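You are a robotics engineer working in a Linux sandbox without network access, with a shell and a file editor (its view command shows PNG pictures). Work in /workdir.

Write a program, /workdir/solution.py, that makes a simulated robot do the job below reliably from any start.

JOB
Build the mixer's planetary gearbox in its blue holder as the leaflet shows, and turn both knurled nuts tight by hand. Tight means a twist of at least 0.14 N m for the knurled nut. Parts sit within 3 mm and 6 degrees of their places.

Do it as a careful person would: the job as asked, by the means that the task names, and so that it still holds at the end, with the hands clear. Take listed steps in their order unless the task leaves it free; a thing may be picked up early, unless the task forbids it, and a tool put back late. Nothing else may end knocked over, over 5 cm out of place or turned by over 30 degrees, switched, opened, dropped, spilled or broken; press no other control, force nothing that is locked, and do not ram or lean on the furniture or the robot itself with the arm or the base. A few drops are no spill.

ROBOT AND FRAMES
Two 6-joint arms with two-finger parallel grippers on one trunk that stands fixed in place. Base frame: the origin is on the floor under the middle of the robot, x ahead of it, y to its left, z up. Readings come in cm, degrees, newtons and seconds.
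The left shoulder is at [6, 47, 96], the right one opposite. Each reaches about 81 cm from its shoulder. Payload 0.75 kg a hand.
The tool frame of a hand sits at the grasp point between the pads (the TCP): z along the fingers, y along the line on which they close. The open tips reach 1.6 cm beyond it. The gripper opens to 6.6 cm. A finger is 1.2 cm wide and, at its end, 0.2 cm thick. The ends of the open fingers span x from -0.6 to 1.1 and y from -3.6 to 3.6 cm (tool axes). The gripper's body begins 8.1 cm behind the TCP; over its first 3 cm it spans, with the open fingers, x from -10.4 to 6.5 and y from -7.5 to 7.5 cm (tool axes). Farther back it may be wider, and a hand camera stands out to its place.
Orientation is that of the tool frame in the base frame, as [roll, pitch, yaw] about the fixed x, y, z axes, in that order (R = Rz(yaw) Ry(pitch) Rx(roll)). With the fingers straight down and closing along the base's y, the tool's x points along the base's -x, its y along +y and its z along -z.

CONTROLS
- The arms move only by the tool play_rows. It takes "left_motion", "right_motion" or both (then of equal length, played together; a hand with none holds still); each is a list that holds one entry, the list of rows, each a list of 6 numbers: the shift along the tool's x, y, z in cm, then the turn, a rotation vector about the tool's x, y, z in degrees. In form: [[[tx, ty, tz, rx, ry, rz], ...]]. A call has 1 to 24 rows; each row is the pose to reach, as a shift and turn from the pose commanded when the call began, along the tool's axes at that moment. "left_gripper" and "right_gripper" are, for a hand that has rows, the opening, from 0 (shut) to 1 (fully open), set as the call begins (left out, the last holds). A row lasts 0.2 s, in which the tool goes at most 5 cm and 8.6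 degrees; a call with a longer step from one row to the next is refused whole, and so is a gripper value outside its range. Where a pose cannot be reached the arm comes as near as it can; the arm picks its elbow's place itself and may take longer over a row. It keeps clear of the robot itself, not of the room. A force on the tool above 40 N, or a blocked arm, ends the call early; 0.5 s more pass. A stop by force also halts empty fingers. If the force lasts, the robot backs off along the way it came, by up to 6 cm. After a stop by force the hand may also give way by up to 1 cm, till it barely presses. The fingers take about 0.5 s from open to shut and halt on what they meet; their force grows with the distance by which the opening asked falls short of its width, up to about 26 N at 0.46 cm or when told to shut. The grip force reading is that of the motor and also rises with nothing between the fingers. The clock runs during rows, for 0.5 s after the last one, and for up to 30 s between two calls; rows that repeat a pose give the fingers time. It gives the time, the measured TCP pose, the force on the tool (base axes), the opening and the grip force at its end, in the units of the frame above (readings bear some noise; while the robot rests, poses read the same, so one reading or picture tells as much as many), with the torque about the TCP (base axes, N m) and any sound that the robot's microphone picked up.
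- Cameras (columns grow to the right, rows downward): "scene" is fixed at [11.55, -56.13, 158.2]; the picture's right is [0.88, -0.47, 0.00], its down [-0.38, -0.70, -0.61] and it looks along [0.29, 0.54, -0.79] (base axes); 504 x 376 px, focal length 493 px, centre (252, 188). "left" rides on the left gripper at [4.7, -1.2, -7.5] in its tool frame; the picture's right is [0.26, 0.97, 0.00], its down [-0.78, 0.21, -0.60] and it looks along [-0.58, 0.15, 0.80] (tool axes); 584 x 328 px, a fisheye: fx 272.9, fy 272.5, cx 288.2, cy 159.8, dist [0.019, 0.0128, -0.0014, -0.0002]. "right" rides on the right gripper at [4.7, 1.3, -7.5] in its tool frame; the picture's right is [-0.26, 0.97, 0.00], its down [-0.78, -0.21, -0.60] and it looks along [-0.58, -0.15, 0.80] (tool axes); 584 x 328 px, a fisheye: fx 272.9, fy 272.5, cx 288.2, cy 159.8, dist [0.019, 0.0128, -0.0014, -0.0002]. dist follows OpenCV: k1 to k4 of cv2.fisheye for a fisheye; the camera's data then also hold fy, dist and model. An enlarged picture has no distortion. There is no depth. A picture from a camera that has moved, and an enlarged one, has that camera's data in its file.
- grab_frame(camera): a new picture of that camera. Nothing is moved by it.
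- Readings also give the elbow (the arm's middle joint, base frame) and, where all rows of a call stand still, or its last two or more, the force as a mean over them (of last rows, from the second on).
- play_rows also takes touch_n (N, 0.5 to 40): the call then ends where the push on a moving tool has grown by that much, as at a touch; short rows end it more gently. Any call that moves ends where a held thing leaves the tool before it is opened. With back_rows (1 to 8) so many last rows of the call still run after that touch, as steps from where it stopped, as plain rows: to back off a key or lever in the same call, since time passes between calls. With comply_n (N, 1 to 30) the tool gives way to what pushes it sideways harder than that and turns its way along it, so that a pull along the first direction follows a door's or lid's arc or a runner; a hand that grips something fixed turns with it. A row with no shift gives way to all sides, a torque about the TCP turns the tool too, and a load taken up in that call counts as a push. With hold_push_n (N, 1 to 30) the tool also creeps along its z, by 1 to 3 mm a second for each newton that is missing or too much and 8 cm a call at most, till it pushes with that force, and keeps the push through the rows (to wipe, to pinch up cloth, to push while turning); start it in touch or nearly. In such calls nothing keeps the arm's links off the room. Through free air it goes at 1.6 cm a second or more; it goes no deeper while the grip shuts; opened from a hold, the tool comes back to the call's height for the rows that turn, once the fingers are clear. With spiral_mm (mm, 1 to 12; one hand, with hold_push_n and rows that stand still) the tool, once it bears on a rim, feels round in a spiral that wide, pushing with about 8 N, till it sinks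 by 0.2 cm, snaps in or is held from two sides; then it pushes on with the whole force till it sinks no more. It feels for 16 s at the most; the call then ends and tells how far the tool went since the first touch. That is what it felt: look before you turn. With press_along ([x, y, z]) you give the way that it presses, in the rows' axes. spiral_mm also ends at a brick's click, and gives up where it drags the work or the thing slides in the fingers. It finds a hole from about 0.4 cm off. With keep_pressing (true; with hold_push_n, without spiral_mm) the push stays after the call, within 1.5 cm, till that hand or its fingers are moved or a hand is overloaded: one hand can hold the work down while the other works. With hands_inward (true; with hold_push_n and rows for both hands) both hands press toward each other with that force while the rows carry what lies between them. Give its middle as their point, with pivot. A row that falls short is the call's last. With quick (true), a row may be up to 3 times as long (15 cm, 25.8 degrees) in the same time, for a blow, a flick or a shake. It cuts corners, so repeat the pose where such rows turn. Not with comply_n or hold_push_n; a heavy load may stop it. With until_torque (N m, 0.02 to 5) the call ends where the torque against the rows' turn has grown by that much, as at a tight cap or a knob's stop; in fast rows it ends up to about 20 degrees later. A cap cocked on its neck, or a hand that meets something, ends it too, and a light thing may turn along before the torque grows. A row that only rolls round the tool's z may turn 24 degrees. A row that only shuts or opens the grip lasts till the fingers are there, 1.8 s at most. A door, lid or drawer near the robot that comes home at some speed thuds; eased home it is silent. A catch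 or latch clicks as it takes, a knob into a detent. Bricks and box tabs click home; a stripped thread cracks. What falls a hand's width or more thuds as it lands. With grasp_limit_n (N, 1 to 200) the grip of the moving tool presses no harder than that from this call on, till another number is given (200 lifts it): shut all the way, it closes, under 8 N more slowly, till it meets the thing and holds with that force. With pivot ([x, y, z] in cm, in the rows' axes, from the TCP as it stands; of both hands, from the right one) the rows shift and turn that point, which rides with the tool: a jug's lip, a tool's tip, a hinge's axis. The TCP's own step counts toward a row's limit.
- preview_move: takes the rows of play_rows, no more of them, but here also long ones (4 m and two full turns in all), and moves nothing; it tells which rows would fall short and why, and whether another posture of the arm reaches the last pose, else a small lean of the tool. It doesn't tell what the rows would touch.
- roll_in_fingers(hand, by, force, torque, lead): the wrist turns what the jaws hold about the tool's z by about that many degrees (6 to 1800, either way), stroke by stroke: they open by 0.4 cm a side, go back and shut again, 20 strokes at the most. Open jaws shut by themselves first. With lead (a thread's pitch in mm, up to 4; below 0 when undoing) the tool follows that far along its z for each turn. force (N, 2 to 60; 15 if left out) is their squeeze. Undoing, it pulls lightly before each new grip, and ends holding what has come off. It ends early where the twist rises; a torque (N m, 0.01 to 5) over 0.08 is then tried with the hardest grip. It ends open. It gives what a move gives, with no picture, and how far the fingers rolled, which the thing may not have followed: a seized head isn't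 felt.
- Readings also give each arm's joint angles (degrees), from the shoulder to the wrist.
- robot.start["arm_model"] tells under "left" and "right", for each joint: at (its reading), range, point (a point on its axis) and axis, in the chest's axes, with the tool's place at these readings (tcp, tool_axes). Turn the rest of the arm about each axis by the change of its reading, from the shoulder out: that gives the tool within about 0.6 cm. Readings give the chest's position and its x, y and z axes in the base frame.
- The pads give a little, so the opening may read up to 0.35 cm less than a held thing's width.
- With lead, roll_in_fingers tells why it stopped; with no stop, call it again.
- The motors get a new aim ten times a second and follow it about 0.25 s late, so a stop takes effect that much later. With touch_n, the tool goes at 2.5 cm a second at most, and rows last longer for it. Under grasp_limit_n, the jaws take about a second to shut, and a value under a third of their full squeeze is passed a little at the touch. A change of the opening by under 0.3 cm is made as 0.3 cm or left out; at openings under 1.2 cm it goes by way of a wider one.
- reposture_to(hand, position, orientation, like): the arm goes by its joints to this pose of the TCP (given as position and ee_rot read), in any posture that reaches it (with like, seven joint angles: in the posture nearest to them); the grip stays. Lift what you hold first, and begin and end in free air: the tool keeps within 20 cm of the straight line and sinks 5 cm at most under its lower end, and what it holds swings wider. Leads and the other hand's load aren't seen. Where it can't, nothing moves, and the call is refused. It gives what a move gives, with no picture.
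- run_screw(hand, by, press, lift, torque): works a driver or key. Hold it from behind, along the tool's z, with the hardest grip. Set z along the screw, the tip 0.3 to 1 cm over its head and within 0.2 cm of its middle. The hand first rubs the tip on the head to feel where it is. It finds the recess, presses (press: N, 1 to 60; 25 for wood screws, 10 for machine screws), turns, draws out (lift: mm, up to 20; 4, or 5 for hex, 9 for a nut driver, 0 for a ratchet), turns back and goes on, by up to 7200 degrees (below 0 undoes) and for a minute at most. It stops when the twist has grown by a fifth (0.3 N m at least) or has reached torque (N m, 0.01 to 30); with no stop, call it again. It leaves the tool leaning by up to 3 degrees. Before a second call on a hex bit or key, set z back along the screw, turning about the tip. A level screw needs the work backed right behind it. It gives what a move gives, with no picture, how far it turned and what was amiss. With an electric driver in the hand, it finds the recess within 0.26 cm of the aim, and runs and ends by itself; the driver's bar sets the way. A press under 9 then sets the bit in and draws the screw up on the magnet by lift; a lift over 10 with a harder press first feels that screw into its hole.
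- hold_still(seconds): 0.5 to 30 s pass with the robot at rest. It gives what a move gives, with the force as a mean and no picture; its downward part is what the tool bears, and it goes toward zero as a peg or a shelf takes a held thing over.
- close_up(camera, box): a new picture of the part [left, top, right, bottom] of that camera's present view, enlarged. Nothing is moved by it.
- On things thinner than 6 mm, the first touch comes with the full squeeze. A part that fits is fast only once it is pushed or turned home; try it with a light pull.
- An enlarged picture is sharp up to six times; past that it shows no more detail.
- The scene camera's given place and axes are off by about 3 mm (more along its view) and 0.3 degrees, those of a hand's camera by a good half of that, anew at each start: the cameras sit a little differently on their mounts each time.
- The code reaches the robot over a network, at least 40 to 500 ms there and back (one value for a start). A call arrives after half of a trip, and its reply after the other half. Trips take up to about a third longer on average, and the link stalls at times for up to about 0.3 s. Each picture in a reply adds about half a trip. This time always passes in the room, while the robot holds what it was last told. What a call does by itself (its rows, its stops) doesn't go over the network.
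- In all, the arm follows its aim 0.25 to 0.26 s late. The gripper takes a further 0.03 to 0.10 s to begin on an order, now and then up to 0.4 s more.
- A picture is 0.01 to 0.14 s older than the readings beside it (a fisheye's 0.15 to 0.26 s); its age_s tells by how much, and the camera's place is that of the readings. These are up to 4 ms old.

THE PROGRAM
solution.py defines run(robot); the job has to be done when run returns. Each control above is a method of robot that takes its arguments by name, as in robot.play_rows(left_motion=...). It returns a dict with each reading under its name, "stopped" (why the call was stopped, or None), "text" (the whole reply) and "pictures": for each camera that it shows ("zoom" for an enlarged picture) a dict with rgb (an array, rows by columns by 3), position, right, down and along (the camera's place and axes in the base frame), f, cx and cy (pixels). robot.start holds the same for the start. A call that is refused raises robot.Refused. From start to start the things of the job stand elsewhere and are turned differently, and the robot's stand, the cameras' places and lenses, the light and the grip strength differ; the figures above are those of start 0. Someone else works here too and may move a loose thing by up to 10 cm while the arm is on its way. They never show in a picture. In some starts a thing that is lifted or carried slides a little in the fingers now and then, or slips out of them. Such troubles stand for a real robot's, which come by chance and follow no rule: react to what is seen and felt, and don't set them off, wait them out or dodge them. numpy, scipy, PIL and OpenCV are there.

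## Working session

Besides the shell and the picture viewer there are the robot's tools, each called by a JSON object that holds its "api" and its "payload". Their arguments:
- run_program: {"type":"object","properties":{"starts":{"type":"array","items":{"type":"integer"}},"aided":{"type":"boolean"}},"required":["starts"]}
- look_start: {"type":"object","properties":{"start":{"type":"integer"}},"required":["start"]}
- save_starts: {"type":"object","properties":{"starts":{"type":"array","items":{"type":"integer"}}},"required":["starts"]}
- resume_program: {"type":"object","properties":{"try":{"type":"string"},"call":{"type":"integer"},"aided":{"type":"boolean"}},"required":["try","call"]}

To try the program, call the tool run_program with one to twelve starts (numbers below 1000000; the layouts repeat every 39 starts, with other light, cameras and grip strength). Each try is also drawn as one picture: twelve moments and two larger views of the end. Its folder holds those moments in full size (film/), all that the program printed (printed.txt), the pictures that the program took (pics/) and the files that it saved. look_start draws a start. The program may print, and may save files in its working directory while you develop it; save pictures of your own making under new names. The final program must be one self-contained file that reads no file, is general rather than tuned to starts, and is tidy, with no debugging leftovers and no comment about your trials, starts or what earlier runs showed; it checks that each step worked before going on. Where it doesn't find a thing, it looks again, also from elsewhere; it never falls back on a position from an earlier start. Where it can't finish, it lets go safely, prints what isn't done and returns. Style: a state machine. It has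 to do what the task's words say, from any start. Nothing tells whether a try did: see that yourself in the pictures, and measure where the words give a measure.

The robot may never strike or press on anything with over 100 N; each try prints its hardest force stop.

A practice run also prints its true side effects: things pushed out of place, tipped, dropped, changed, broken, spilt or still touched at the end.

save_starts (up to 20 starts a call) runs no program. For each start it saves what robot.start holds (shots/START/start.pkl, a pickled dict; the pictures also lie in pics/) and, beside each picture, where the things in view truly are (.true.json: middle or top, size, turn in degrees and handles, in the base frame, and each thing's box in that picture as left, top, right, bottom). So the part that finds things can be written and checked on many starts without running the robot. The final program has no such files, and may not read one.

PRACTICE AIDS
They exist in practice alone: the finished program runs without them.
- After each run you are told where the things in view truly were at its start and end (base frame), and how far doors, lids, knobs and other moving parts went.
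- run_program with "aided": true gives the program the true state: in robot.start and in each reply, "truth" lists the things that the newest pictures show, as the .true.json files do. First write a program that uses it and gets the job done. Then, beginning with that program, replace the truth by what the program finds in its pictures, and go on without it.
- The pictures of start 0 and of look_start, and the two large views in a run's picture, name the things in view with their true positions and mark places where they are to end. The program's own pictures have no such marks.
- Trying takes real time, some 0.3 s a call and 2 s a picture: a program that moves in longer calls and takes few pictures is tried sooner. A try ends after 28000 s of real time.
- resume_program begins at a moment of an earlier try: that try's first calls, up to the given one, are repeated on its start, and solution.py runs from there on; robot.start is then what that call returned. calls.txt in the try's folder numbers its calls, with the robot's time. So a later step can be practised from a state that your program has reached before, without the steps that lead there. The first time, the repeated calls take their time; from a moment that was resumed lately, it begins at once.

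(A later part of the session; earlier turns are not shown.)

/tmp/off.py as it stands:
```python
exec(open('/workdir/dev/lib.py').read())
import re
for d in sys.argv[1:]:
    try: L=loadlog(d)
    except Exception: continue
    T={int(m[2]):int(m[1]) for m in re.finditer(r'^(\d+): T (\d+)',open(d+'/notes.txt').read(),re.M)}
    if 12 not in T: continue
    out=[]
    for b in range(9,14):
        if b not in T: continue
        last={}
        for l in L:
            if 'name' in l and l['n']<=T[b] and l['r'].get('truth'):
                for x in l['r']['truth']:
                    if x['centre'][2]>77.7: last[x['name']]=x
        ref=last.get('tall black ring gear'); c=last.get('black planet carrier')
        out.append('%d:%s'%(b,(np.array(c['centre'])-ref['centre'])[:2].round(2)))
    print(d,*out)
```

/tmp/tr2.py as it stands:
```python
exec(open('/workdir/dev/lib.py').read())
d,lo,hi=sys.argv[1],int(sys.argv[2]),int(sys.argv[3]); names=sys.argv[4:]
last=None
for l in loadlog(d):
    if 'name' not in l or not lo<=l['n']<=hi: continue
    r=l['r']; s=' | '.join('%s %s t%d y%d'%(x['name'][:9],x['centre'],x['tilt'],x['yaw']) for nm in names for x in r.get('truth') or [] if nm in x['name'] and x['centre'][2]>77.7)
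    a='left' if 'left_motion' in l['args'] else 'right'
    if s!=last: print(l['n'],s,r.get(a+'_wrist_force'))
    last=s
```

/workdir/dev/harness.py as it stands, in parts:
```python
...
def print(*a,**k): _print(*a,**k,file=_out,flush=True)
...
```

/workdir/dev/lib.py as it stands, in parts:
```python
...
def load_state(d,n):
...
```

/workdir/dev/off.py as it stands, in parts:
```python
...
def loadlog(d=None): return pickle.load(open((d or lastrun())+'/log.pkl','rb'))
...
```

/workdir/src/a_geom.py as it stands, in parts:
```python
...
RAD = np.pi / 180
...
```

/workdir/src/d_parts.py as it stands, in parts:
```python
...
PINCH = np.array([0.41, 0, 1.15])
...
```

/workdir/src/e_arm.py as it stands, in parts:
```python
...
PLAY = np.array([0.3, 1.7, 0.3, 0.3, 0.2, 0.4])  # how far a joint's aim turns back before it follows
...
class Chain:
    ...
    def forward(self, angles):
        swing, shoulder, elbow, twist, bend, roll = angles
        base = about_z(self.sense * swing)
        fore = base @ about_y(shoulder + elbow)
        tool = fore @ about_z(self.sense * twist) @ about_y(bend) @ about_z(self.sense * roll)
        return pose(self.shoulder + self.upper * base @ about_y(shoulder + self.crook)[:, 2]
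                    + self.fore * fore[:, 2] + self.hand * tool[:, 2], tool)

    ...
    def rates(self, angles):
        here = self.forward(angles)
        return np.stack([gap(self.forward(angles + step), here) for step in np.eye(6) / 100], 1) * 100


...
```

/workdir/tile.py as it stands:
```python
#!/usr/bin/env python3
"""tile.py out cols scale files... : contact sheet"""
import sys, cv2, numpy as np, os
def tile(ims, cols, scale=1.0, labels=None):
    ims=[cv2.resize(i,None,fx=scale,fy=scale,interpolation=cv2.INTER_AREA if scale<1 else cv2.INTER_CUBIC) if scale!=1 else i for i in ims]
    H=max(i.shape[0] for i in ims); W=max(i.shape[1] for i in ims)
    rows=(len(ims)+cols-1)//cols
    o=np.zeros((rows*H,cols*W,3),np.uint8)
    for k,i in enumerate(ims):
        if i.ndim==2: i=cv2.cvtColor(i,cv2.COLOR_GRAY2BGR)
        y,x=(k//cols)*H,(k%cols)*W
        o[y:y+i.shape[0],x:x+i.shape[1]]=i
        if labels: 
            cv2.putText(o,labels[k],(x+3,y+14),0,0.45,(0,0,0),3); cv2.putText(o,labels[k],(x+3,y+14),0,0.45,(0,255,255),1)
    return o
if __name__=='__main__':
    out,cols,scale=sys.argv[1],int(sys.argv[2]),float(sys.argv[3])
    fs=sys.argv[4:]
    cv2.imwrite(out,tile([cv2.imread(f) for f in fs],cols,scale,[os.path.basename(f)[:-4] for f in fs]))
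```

```bash
cd /workdir; for r in 3 5 14; do echo == $r; grep -B1 -A4 ": gearbox 0\.[234]" runs/040_start$r/notes.txt | grep -v "^--" | cut -c1-110 | grep -v "grip\|truth"; done | head -70
```

```text
== 3
214: down 0.62/0.25/0 0.22/0.17/1 0.10/0.17/0 -0.30/0.20/0 -0.51/0.15/-0 -0.97/0.19/0 -1.13/0.19/2 -1.54/0.20/
216: gearbox 0.29 290 [ 0.04  0.02  0.01 -0.76  0.21 -0.11]
insert: the gearbox does not look as it should
232: set down 1.25/1 1.10/-0 0.93/2 0.80/1 0.64/0 0.41/1 0.20/2 0.06/1 0.05/5
238: locate output carrier 0.86 [-0.01 -0.03  0.12 -0.02 -0.18  0.07]
396: seen [ 0.08  0.02 -0.64  0.69 -0.87  0.7 ] over entry -0.51
401: gearbox 0.32 1115 [ 0.05 -0.17  0.18 -0.59 -0.19 -1.55]
401: turned housing 111.63 [ 0.01 -0.03 -0.    0.    0.   -0.36]
401: turned output carrier 201.21 [ -0.13   0.     0.     0.    -0.   -11.28]
401: placed 0.89 [-0.02 -0.07 -0.11  0.15 -0.12  7.46]
   TRUTH [51.4, 9.9, 80.3] [79.7, 80.9] tilt 0 seat z 79.65 
468: down 0.04/0.14/0 0.01/0.07/-1 -0.10/0.08/-2 -0.18/0.09/-1 -0.21/0.10/2 -0.22/0.22/2 -0.26/0.24/6 -0.86/0.
469: gearbox 0.46 922 [-0.02  0.07 -0.06  0.02  0.06  0.06]
469: turned housing 238.16 [ 0.03  0.01  0.   -0.    0.   -4.24]
469: turned output carrier 243.77 [ 0.01  0.    0.   -0.    0.   -0.22]
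469: seen [ 0.04 -0.03 -0.34 -0.11 -0.14  1.44] over entry -0.81
474: gearbox 0.36 1145 [-0.13  0.04 -0.03  0.58  0.08  2.3 ]
474: turned housing 313.47 [-0.    0.01  0.   -0.    0.    2.78]
474: turned output carrier 255.06 [-0.02  0.01  0.   -0.   -0.    1.48]
474: placed 0.82 [-0.03  0.08 -0.28 -0.   -0.1  -2.1 ]
   TRUTH [50.4, 11.9, 80.3] [79.7, 80.9] tilt 0 seat z 79.66 
== 5
604: down 0.58/0.18/0 -0.15/0.27/-1 -0.68/0.43/-1 left -0.15
605: gearbox 0.39 878 [ 0.01  0.04  0.01 -0.28 -0.1   0.15]
605: turned housing 94.21 [-0.  0. -0. -0. -0.  0.]
605: turned black planet carrier -12.31 [ 0.    0.02  0.   -0.    0.   -9.47]
605: seen [-0.01  0.49 -0.09  0.71 -1.11  0.15] over entry -0.74
610: gearbox 0.45 1038 [-0.01  0.01 -0.02 -0.26  0.04  0.08]
610: turned housing 173.82 [ 0.   -0.    0.   -0.   -0.    0.01]
610: turned black planet carrier -19.84 [-0.   -0.01  0.    0.    0.    6.65]
610: placed 0.68 [-0.01 -0.3   0.2   0.02  0.04 19.55]
614: gearbox 0.46 1107 [ 0.08  0.02  0.    0.43 -0.24  0.02]
614: turned housing 158.28 [ 0.   -0.   -0.    0.   -0.    0.14]
614: turned black planet carrier 3.52 [-0.04 -0.06  0.    0.   -0.    1.43]
614: placed 0.83 [-0.07 -0.17 -0.19 -0.14 -0.01 -0.41]
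   TRUTH [43.9, -0.6, 81.9] [81.4, 82.3] tilt 0 seat z 81.47 
631: gearbox 0.42 858 [-0.   -0.22  0.06  1.01 -0.41 -0.18]
631: turned housing 210.53 [-0.08 -0.04 -0.   -0.   -0.    4.65]
631: turned black planet carrier 246.09 [-0.01 -0.01 -0.   -0.   -0.    0.27]
631: seen [-0.02 -0.33 -4.02  0.35 -0.43  4.43] over entry 1.12
== 14
209: down 0.78/0.26/0 0.05/0.08/2 -0.39/0.16/2 -0.88/0.15/1 -1.08/0.17/1 -1.60/0.16/0 -1.91/0.20/2 -2.21/0.17/
211: gearbox 0.29 359 [ 0.06  0.12  0.01 -0.84  0.62 -0.06]
211: turned housing 43.85 [ 0.01 -0.   -0.    0.    0.   -0.41]
211: seen [ 0.07  0.32 -0.34  6.34 -1.88  1.22] over entry -3.86
216: gearbox 0.57 510 [-0.08 -0.15 -0.16  1.23 -0.76  0.29]
317: seen [ 0.03  0.02 -0.67 -0.71  0.16  0.56] over entry -0.48
322: gearbox 0.48 1081 [ 0.03 -0.01  0.04 -0.03  0.39 -0.12]
322: turned housing 193.25 [ 0.07 -0.03  0.   -0.    0.   -2.95]
322: turned output carrier 241.29 [ 0.01 -0.    0.    0.   -0.   -0.48]
322: placed 0.79 [ 0.02  0.07 -0.24 -0.05  0.08 -2.64]
   TRUTH [44.1, 11.6, 80.3] [79.7, 80.9] tilt 0 seat z 79.65 
351: down 0.45/0.14/0 0.33/0.03/0 0.22/0.01/0 -0.01/0.02/1 -0.06/0.07/1 -0.23/0.05/1 -0.72/0.17/0 left -0.27
352: gearbox 0.44 567 [-0.04 -0.01 -0.    0.2  -0.33  1.51]
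352: turned housing 108.57 [-0.   -0.    0.   -0.    0.    0.01]
352: turned output carrier 64.82 [ 0.02 -0.   -0.    0.    0.   -4.8 ]
352: seen [ 0.02 -0.04 -0.45 -0.12 -1.27  1.46] over entry -0.70
357: gearbox 0.32 1101 [-0.03 -0.02 -0.08  0.17  0.19 -0.38]
357: turned housing 87.44 [-0.01 -0.    0.   -0.   -0.    0.17]
357: turned output carrier 202.47 [ 0.01 -0.06  0.    0.   -0.   20.11]
357: placed 0.87 [-0.05 -0.04 -0.16 -0.02 -0.02 -2.59]
   TRUTH [44.5, 9.1, 80.3] [79.7, 80.9] tilt 0 seat z 79.65 
```

```bash
cd /workdir; python3 tile.py v/a.png 3 0.75 runs/040_start3/dbg_0216.jpg runs/040_start14/dbg_0211.jpg runs/040_start5/dbg_0605.jpg; grep "^21[0-6]: \(down\|seen\|grip\)" runs/040_start3/notes.txt | cut -c1-600; grep "^2[01][0-9]: \(down\|seen\|grip\)" runs/040_start14/notes.txt | cut -c1-600; python3 /tmp/tr2.py runs/040_start3 203 216 output housing | cut -c1-150;  python3 /tmp/tr2.py runs/040_start14 203 216 output housing | cut -c1-150
```

```text
214: down 0.62/0.25/0 0.22/0.17/1 0.10/0.17/0 -0.30/0.20/0 -0.51/0.15/-0 -0.97/0.19/0 -1.13/0.19/2 -1.54/0.20/0 -1.88/0.19/1 -1.91/0.20/2 -1.93/0.27/4 -1.95/0.28/4 -1.99/0.30/6 -2.01/0.29/5 -2.03/0.23/4 -2.10/0.22/5 -2.14/0.22/5 -2.16/0.21/5 -2.21/0.21/6 -2.25/0.18/7 -2.33/0.19/6 -2.37/0.17/5 -2.41/0.15/4 -3.15/0.14/2 -3.62/0.23/2 -3.68/0.17/5 -3.69/0.16/5 -3.68/0.17/4 -3.67/0.17/5 left 0.23
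209: down 0.78/0.26/0 0.05/0.08/2 -0.39/0.16/2 -0.88/0.15/1 -1.08/0.17/1 -1.60/0.16/0 -1.91/0.20/2 -2.21/0.17/3 -2.56/0.17/4 -2.55/0.28/4 -3.04/0.19/3 -3.46/0.12/2 -3.65/0.10/1 -3.78/0.12/5 -3.87/0.20/5 left 0.03
211: grip 0.50 [-0.01  0.01  0.03 -0.09  0.14 -1.65] SLID 0.76 [-0.2  -0.42  0.04 -5.17  2.46 -0.25]
211: seen [ 0.07  0.32 -0.34  6.34 -1.88  1.22] over entry -3.86
203 output ca [50.2, 10.8, 79.8] t7 y77 | gearbox h [50.1, 10.7, 80.2] t2 y91 [-6.5, -12.5, 5.8]
204 output ca [50.2, 10.8, 79.8] t8 y77 | gearbox h [50.2, 10.7, 80.2] t2 y91 [1.6, 0.4, 6.5]
205 output ca [50.2, 10.8, 79.7] t7 y77 | gearbox h [50.1, 10.7, 80.2] t2 y91 [-7.8, -11.3, 7.2]
206 output ca [50.2, 10.8, 79.7] t7 y77 | gearbox h [50.2, 10.7, 80.2] t2 y91 [-6.9, -11.2, 6.6]
207 output ca [50.2, 10.8, 79.6] t8 y77 | gearbox h [50.2, 10.7, 80.2] t2 y91 [-8.1, -11.6, 5.8]
208 output ca [50.2, 10.8, 79.6] t7 y77 | gearbox h [50.2, 10.7, 80.2] t3 y91 [-4.5, -6.7, 4.5]
209 output ca [50.1, 10.7, 78.8] t8 y77 | gearbox h [50.1, 10.7, 80.3] t4 y90 [-5.9, -10.3, 2.5]
210 output ca [50.1, 10.7, 78.4] t8 y77 | gearbox h [50.1, 10.7, 80.3] t4 y90 [-4.5, -8.5, 2.2]
211 output ca [50.2, 10.7, 78.3] t7 y77 | gearbox h [50.3, 10.9, 80.4] t7 y91 [-2.4, -6.6, 5.1]
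212 output ca [50.2, 10.7, 78.3] t8 y77 | gearbox h [50.3, 10.9, 80.4] t7 y91 [1.9, -0.9, 5.2]
213 output ca [50.2, 10.7, 78.3] t8 y77 | gearbox h [50.3, 10.9, 80.4] t8 y91 [-11.0, -14.6, 4.9]
203 output ca [45.2, 10.7, 79.5] t5 y49 | gearbox h [45.1, 10.6, 80.2] t0 y91 [-9.1, -13.4, 3.5]
204 output ca [45.2, 10.8, 79.5] t8 y49 | gearbox h [45.2, 10.7, 80.3] t4 y91 [-3.1, -5.4, 4.1]
205 output ca [45.2, 10.7, 79.0] t9 y48 | gearbox h [45.2, 10.8, 80.3] t5 y91 [-5.2, -6.1, 2.5]
206 output ca [45.1, 10.7, 78.6] t9 y48 | gearbox h [45.2, 10.8, 80.3] t5 y91 [-3.8, -6.6, 2.0]
207 output ca [45.1, 10.7, 78.4] t9 y48 | gearbox h [45.2, 10.8, 80.3] t5 y91 [0.3, 0.6, 0.9]
208 output ca [45.1, 10.6, 78.2] t9 y48 | gearbox h [45.2, 10.8, 80.3] t5 y91 [-6.0, -10.3, 4.5]
209 output ca [45.2, 10.6, 78.2] t9 y48 | gearbox h [45.3, 10.8, 80.3] t6 y91 [-7.2, -11.7, 4.5]
210 output ca [45.2, 10.6, 78.1] t9 y48 | gearbox h [45.3, 10.8, 80.3] t6 y91 [-2.3, -4.1, 1.9]
212 output ca [45.1, 10.6, 77.8] t0 y49 | gearbox h [45.1, 10.5, 80.2] t0 y91 [-7.1, -10.0, 1.3]
```

View /workdir/v/a.png

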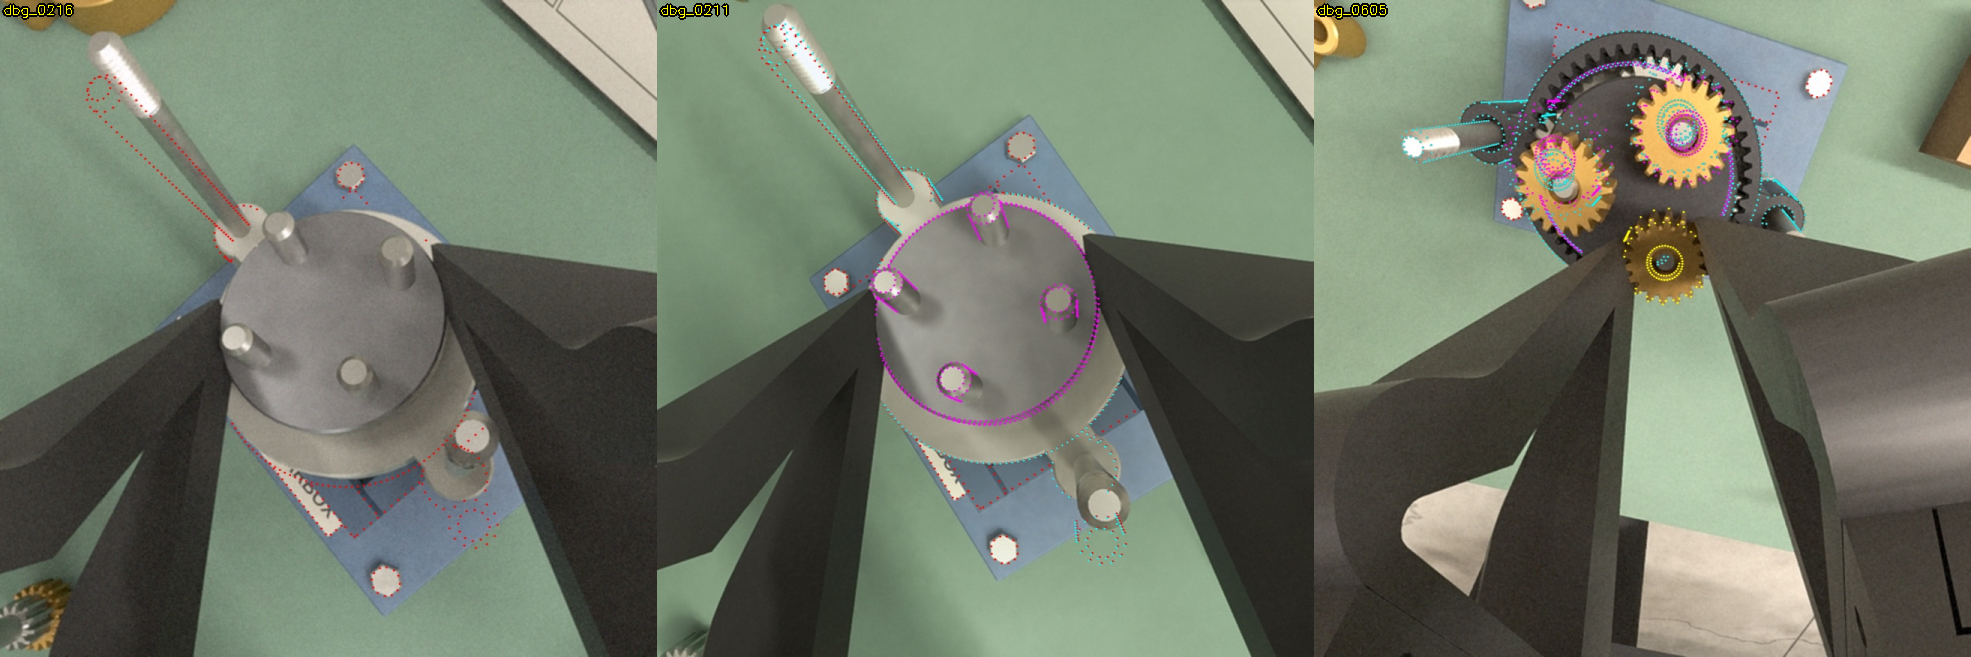

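```bash
cd /workdir; for r in 3 14 5 7 8; do echo == $r; n=$(grep "== output carrier" runs/040_start$r/notes.txt | head -1 | cut -d: -f1); grep "== output carrier" runs/040_start$r/notes.txt | head -1;  awk -F: -v n=$n '$1>n && $1<n+75' runs/040_start$r/notes.txt | grep ": \(down\|seen\|grip\|opening\)" | head -8 | cut -c1-420;  python3 /tmp/tr2.py runs/040_start$r $((n+10)) $((n+55)) output | awk '{printf "%s:%s%s%s%s ", $1,$4,$5,$6,$7}' | cut -c1-900; echo; done
```

```text
== 3
162: == output carrier right -45 0 240 3.19  [ 39.65 -22.54  77.  ] 0.00
176: opening 4.20 [ 0.03 -0.02  0.05  0.06 -0.16 -0.03]
179: grip 0.86 [ 0.06 -0.02 -0.   -0.17  0.21 -0.11]
182: grip 0.74 [-0.01  0.   -0.01  0.08  0.06 -0.04]
182: seen [ 0.19 -0.18 -5.79 -0.2   0.01  0.05] over entry 1.59
186: grip 0.74 [-0.    0.    0.    0.03  0.02  0.  ]
186: seen [-0.02 -0.25 -4.82 -0.01  0.25  0.18] over entry 0.62
214: down 0.62/0.25/0 0.22/0.17/1 0.10/0.17/0 -0.30/0.20/0 -0.51/0.15/-0 -0.97/0.19/0 -1.13/0.19/2 -1.54/0.20/0 -1.88/0.19/1 -1.91/0.20/2 -1.93/0.27/4 -1.95/0.28/4 -1.99/0.30/6 -2.01/0.29/5 -2.03/0.23/4 -2.10/0.22/5 -2.14/0.22/5 -2.16/0.21/5 -2.21/0.21/6 -2.25/0.18/7 -2.33/0.19/6 -2.37/0.17/5 -2.41/0.15/4 -3.15/0.14/2 -3.62/0.23/2 -3.68/0.17/5 -3.69/0.16/5 -3.68/0.17/4 -3.67/0.17/5 left 0.23
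222: grip 0.85 [-0.03 -0.05 -0.01 -0.9   0.51  0.43]
172:2.4] 177:[39.6,-23.3,77.9]t0 178:[39.7,-23.3,81.8]t0 180:[50.9,7.6,89.9]t9 181:[49.8,10.8,83.5]t0 183:[49.8,10.6,82.7]t1 184:[49.9,10.7,82.4]t1 185:[50.1,10.8,82.6]t1 187:[50.1,10.7,82.2]t1 188:[50.1,10.7,82.1]t1 189:[50.0,10.7,81.7]t1 190:[50.1,10.7,81.5]t1 191:[50.1,10.7,81.0]t2 192:[50.1,10.7,80.9]t2 193:[50.1,10.7,80.4]t2 194:[50.2,10.7,80.1]t3 195:[50.2,10.8,80.1]t6 196:[50.2,10.8,80.1]t7 198:[50.2,10.8,80.0]t7 199:[50.2,10.8,80.0]t8 200:[50.2,10.8,80.0]t7 201:[50.2,10.8,79.9]t7 203:[50.2,10.8,79.8]t7 204:[50.2,10.8,79.8]t8 205:[50.2,10.8,79.7]t7 207:[50.2,10.8,79.6]t8 208:[50.2,10.8,79.6]t7 209:[50.1,10.7,78.8]t8 210:[50.1,10.7,78.4]t8 211:[50.2,10.7,78.3]t7 212:[50.2,10.7,78.3]t8 

== 14
172: == output carrier right -40 0 250 1.74  [ 32.98 -21.44  77.  ] 0.00
185: opening 4.20 [ 0.02  0.12  0.03  0.12 -0.18  0.25]
188: grip 0.91 [ 0.09  0.06 -0.08  0.89  0.04 -0.02]
191: grip 0.84 [ 0.02 -0.03 -0.02 -0.24 -0.3  -0.06]
191: seen [ 0.25  0.1  -5.21  1.12 -0.55  0.16] over entry 1.01
195: grip 0.84 [ 0.01 -0.01 -0.   -0.09 -0.1  -0.01]
195: seen [-0.03 -0.26 -4.98  0.97 -0.06  0.03] over entry 0.78
209: down 0.78/0.26/0 0.05/0.08/2 -0.39/0.16/2 -0.88/0.15/1 -1.08/0.17/1 -1.60/0.16/0 -1.91/0.20/2 -2.21/0.17/3 -2.56/0.17/4 -2.55/0.28/4 -3.04/0.19/3 -3.46/0.12/2 -3.65/0.10/1 -3.78/0.12/5 -3.87/0.20/5 left 0.03
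211: grip 0.50 [-0.01  0.01  0.03 -0.09  0.14 -1.65] SLID 0.76 [-0.2  -0.42  0.04 -5.17  2.46 -0.25]
182:3.1] 186:[32.5,-22.0,78.1]t1 187:[32.4,-22.3,81.8]t1 188:[32.4,-22.2,81.8]t1 189:[45.3,11.2,89.3]t4 190:[44.9,10.7,83.3]t1 191:[44.9,10.6,83.0]t2 192:[44.9,10.5,82.0]t2 193:[45.0,10.6,82.1]t2 194:[45.1,10.9,82.7]t1 196:[45.0,10.8,82.0]t2 197:[45.0,10.7,81.6]t2 198:[45.1,10.7,81.1]t2 199:[45.1,10.7,80.9]t2 200:[45.1,10.7,80.4]t3 201:[45.1,10.7,80.1]t3 202:[45.2,10.7,79.8]t4 203:[45.2,10.7,79.5]t5 204:[45.2,10.8,79.5]t8 205:[45.2,10.7,79.0]t9 206:[45.1,10.7,78.6]t9 207:[45.1,10.7,78.4]t9 208:[45.1,10.6,78.2]t9 209:[45.2,10.6,78.2]t9 210:[45.2,10.6,78.1]t9 212:[45.1,10.6,77.8]t0 

== 5
87: == output carrier right -10 180 0 0.26 ASIDE [45.78 -3.85 77.6 ] 0.00
102: opening 4.22 [-0.07 -0.11 -0.05  0.18  0.12  0.48]
105: grip 0.67 [-0.16 -0.06  0.01 -0.83  0.07 -0.11]
108: grip 0.74 [-0.    0.03 -0.02  0.35  0.15  0.09]
139: opening 5.52 [-0.12  0.05 -0.08  0.18  0.03 -0.53]
142: grip 0.72 [-0.01 -0.01  0.03 -0.01  0.02  0.04]
144: grip 0.71 [-0.    0.01  0.02  0.05  0.04 -0.47]
144: seen [ 0.37 -0.2  -5.83 -0.99 -0.57  0.44] over entry 4.63
147: grip 0.74 [-0.   -0.   -0.03 -0.15 -0.03  0.42]
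97:1.2] 103:[45.3,-3.9,78.0]t3 104:[45.5,-3.8,82.0]t3 106:[46.7,-24.2,90.9]t17 107:[40.2,-32.6,80.0]t1 108:[40.1,-32.7,79.9]t1 109:[40.2,-32.5,78.8]t1 110:[40.0,-32.7,78.4]t1 111:[39.9,-32.7,78.1]t1 112:[40.0,-32.7,78.0]t1 113:[40.0,-32.7,77.8]t1 114:1.5] 

== 7
184: == output carrier left -20 30 120 0.43  [40.8   6.24 77.  ] 0.00
203: opening 4.19 [ 0.01  0.07 -0.06 -0.44 -0.22  0.96]
206: grip 0.79 [ 0.03  0.01 -0.01 -0.18 -0.13  0.04]
208: grip 0.78 [ 0.01 -0.   -0.01 -0.04 -0.16 -0.04]
208: seen [ 0.05 -0.08 -5.71 -0.09  0.07 -0.74] over entry 1.51
216: grip 0.79 [ 0.   -0.   -0.   -0.02 -0.04  0.02]
216: seen [ 0.    0.08 -4.82 -0.63  0.2  -0.62] over entry 0.62
236: down 0.62/0.08/0 0.41/0.12/1 0.23/0.02/1 0.10/0.05/0 0.08/0.04/1 -0.18/0.03/1 -0.59/0.10/0 -0.94/0.09/0 -1.28/0.12/-1 -1.59/0.05/-1 -1.77/0.04/2 -2.04/0.04/1 -2.53/0.07/-1 -2.64/0.07/2 -3.18/0.09/1 -3.49/0.09/1 -3.55/0.10/3 -3.58/0.07/6 -3.77/0.09/5 -3.83/0.12/10 -3.85/0.13/10 left 0.05
238: grip 0.80 [-0.03  0.05 -0.14  0.16  0.26  0.61]
194:0.3] 204:[41.0,6.3,78.1]t1 205:[41.1,6.3,81.5]t1 207:[50.1,0.6,83.4]t0 209:[50.1,0.6,83.1]t0 210:[50.2,0.5,83.1]t1 211:[50.2,0.4,82.7]t1 212:[50.1,0.3,82.4]t1 213:[49.9,0.5,82.2]t1 214:[50.0,0.5,82.4]t1 215:[50.1,0.4,82.5]t1 217:[50.2,0.3,82.4]t1 218:[50.1,0.4,81.9]t0 219:[50.1,0.4,81.8]t0 221:[50.1,0.4,81.5]t0 222:[50.1,0.5,81.1]t1 223:[50.1,0.5,80.7]t1 224:[50.1,0.5,80.4]t1 225:[50.1,0.4,80.1]t1 226:[50.2,0.4,79.9]t1 227:[50.2,0.4,79.7]t1 228:[50.2,0.4,79.1]t2 229:[50.2,0.4,79.0]t2 230:[50.2,0.4,78.5]t2 231:[50.2,0.4,78.2]t3 232:[50.2,0.4,78.1]t3 233:[50.2,0.4,78.1]t5 234:[50.2,0.4,77.9]t5 235:[50.2,0.4,77.9]t4 236:[50.2,0.4,77.9]t3 239:[50.2,0.4,77.8]t0 

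== 8
206: == output carrier right -25 0 250 0.63  [ 50.09 -33.56  77.  ] 0.00
217: opening 4.22 [ 0.12 -0.01  0.09 -0.54 -0.75  0.42]
220: grip 0.79 [-0.06 -0.02 -0.03 -0.34  0.04 -0.  ]
223: grip 0.66 [-0.01 -0.   -0.02  0.02  0.11  0.01]
223: seen [ 0.   -0.22 -5.89  0.53  0.21 -0.68] over entry 1.69
229: grip 0.64 [-0.01 -0.   -0.   -0.01  0.07 -0.04]
229: seen [ 0.01 -0.1  -4.76  0.86 -0.14 -0.27] over entry 0.56
252: down 0.56/0.10/0 -0.04/0.30/-2 -0.06/0.29/-1 -0.07/0.05/-1 -0.05/0.11/-1 -0.10/0.07/-1 -0.11/0.07/1 -0.11/0.13/1 -0.45/0.08/-1 -0.53/0.08/-1 -0.93/0.05/-1 -1.59/0.15/-2 -1.95/0.16/-3 -2.29/0.16/-2 -2.65/0.14/-1 -2.94/0.06/-1 -3.04/0.09/0 -3.58/0.10/-0 -3.76/0.12/1 -3.79/0.13/2 -3.81/0.12/3 -3.82/0.13/4 -3.84/0.15/4 -3.86/0.18/8 left 0.04
254: grip 0.59 [-0.05 -0.13  0.04 -0.05  0.01 -3.15] SLID 0.71 [-0.18 -0.4   0.03 -3.58  1.61 -2.43]
216:1.3] 218:[49.6,-33.9,77.8]t0 219:[49.4,-33.9,81.6]t1 221:[50.4,1.1,87.2]t3 222:[50.0,0.7,83.6]t1 223:[50.1,0.7,83.6]t1 224:[50.1,0.7,83.5]t1 225:[50.1,0.6,83.0]t1 226:[50.0,0.6,82.8]t1 227:[50.0,0.6,82.7]t1 228:[50.1,0.6,82.5]t1 230:[50.0,0.4,81.9]t2 232:[50.1,0.6,81.9]t1 233:[50.1,0.7,81.9]t1 234:[50.1,0.6,81.8]t1 236:[50.1,0.7,81.8]t1 237:[50.0,0.6,81.5]t2 238:[50.0,0.6,81.4]t2 239:[50.0,0.6,81.0]t2 240:[50.0,0.5,80.4]t1 241:[50.0,0.5,80.0]t2 242:[50.0,0.6,79.6]t2 243:[50.0,0.6,79.3]t2 244:[50.1,0.6,79.0]t2 245:[50.2,0.7,78.9]t2 246:[50.2,0.6,78.4]t2 247:[50.2,0.6,78.2]t2 249:[50.2,0.6,78.1]t2 250:[50.2,0.6,78.1]t4 251:[50.2,0.6,78.1]t5 252:[50.2,0.6,78.1]t5 253:[50.2,0.6,78.1]t5 255:[50.1,0.6,77.8]t0 
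```

```bash
cd /workdir; cat > /tmp/sl.py <<'E'
exec(open('/workdir/dev/lib.py').read())
d,lo,hi=sys.argv[1],int(sys.argv[2]),int(sys.argv[3])
j=load_state(d,int(sorted(glob.glob(d+'/state_*'))[0][-8:-4]))
for l in loadlog(d):
    if 'drive' in l and lo<=l['drive']<=hi:
        a=[a for a in j.arms if a.name==l['arm']][0]; R=a.chain.rates(l['q']); R[:3]+=np.cross(R[3:].T*RAD,a.chain.forward(l['q'])[:3,:3]@PINCH).T
        print(l['drive'],'lead',l['lead'],'side',R[:2]@l['lead'],'usual',R[:2]@(l['lag']+PLAY/2),'moved',(R@(l['q']-l['q0']))[:3])
print(l['q'] if 'q' in l else '')
E
python3 /tmp/sl.py runs/040_start3 183 198; python3 /tmp/sl.py runs/040_start14 192 205
```

```text
183 lead [ 0.04  0.1  -0.04 -0.57 -0.7   0.2 ] side [0.17 0.09] usual [0.08 0.04] moved [-0.01 -0.42 -0.82]
184 lead [ 0.06 -0.01 -0.04 -0.45 -0.93  0.14] side [0.19 0.18] usual [0.08 0.04] moved [ 0.08  0.08 -0.34]
185 lead [ 0.08 -0.02 -0.16 -0.52 -0.45  0.26] side [0.12 0.14] usual [0.08 0.04] moved [0.12 0.16 0.17]
187 lead [ 0.09  0.34 -0.16 -0.36 -0.03  0.15] side [-0.04  0.02] usual [0.08 0.04] moved [ 0.06 -0.35 -0.39]
188 lead [ 0.15  0.44 -0.36 -0.31 -0.03  0.22] side [-0.07  0.11] usual [0.08 0.05] moved [-0.02 -0.01 -0.12]
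189 lead [ 0.2   0.13 -0.34 -0.23 -0.12  0.23] side [-0.09  0.23] usual [0.08 0.05] moved [-0.03 -0.02 -0.41]
190 lead [ 0.26  0.03  0.17 -0.16 -0.69  0.2 ] side [-0.17  0.25] usual [0.09 0.05] moved [ 0.07  0.07 -0.2 ]
191 lead [ 0.35 -0.01  0.03 -0.27 -0.63  0.29] side [-0.21  0.35] usual [0.09 0.05] moved [ 0.02 -0.03 -0.46]
192 lead [ 0.41  0.36 -0.44 -0.29 -0.46  0.36] side [-0.24  0.43] usual [0.09 0.05] moved [-0.   -0.   -0.16]
193 lead [ 0.45  0.31 -0.44 -0.06 -0.52  0.14] side [-0.29  0.51] usual [0.09 0.06] moved [ 0.02  0.01 -0.4 ]
194 lead [ 0.51  0.32 -0.58 -0.06 -0.24  0.04] side [-0.39  0.55] usual [0.09 0.06] moved [ 0.05  0.05 -0.34]
195 lead [ 0.58 -0.13  0.93 -0.02 -1.39 -0.01] side [-0.54  0.45] usual [0.09 0.06] moved [ 0.08  0.16 -0.04]
196 lead [ 0.6   0.31  0.4  -0.03 -0.63 -0.04] side [-0.65  0.39] usual [0.09 0.06] moved [ 0.02  0.04 -0.01]
197 lead [ 0.63  0.48  0.5   0.13 -0.53 -0.26] side [-0.77  0.35] usual [0.09 0.06] moved [ 0.01  0.01 -0.02]
198 lead [ 0.73  0.66  0.46 -0.28 -0.35  0.41] side [-0.86  0.32] usual [0.09 0.06] moved [ 0.02 -0.01 -0.04]
[  1.03 -23.86 116.77   0.38  85.12  -5.1 ]
192 lead [ 0.02 -0.06  0.4   0.43 -0.98 -0.37] side [0.04 0.15] usual [-0.    0.08] moved [-0.06 -0.26 -1.09]
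193 lead [ 0.04 -0.16  0.1   0.31 -0.74 -0.14] side [0.07 0.22] usual [-0.    0.08] moved [0.14 0.15 0.2 ]
194 lead [ 0.02 -0.18  0.43  0.24 -0.79 -0.06] side [0.04 0.09] usual [-0.    0.07] moved [0.08 0.22 0.56]
196 lead [ 0.03  0.23  0.38 -0.22 -0.51  0.28] side [ 0.01 -0.08] usual [-0.    0.08] moved [-0.11 -0.29 -0.72]
197 lead [ 0.1   0.09  0.21 -0.31 -0.54  0.33] side [0.02 0.04] usual [0.   0.08] moved [ 0.03 -0.08 -0.44]
198 lead [ 0.15  0.03  0.01 -0.37 -0.31  0.49] side [-0.02  0.1 ] usual [0.   0.08] moved [ 0.06  0.01 -0.49]
199 lead [ 0.17  0.41 -0.57 -0.36 -0.02  0.47] side [-0.02  0.18] usual [0.   0.08] moved [ 0.   -0.01 -0.2 ]
200 lead [ 0.18 -0.2   0.52  0.15 -1.07  0.04] side [-0.06  0.22] usual [0.01 0.09] moved [ 0.03  0.04 -0.52]
201 lead [ 0.23  0.1   0.3   0.26 -1.2   0.01] side [-0.08  0.31] usual [0.01 0.09] moved [ 0.02 -0.02 -0.3 ]
202 lead [ 0.4  -0.03  0.59 -0.12 -1.53  0.4 ] side [-0.17  0.35] usual [0.01 0.09] moved [ 0.06  0.04 -0.31]
203 lead [ 0.49 -0.09  0.7  -0.17 -1.65  0.35] side [-0.23  0.4 ] usual [0.01 0.09] moved [ 0.02  0.02 -0.34]
204 lead [ 0.42  0.19  0.57 -0.01 -0.94  0.2 ] side [-0.38  0.23] usual [0.01 0.09] moved [0.08 0.22 0.01]
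205 lead [ 0.35  0.14  0.49  0.39 -0.67 -0.07] side [-0.41  0.22] usual [0.01 0.1 ] moved [-0.07 -0.04 -0.48]
[  1.14 -23.41 116.49   0.11  85.01   2.73]
```

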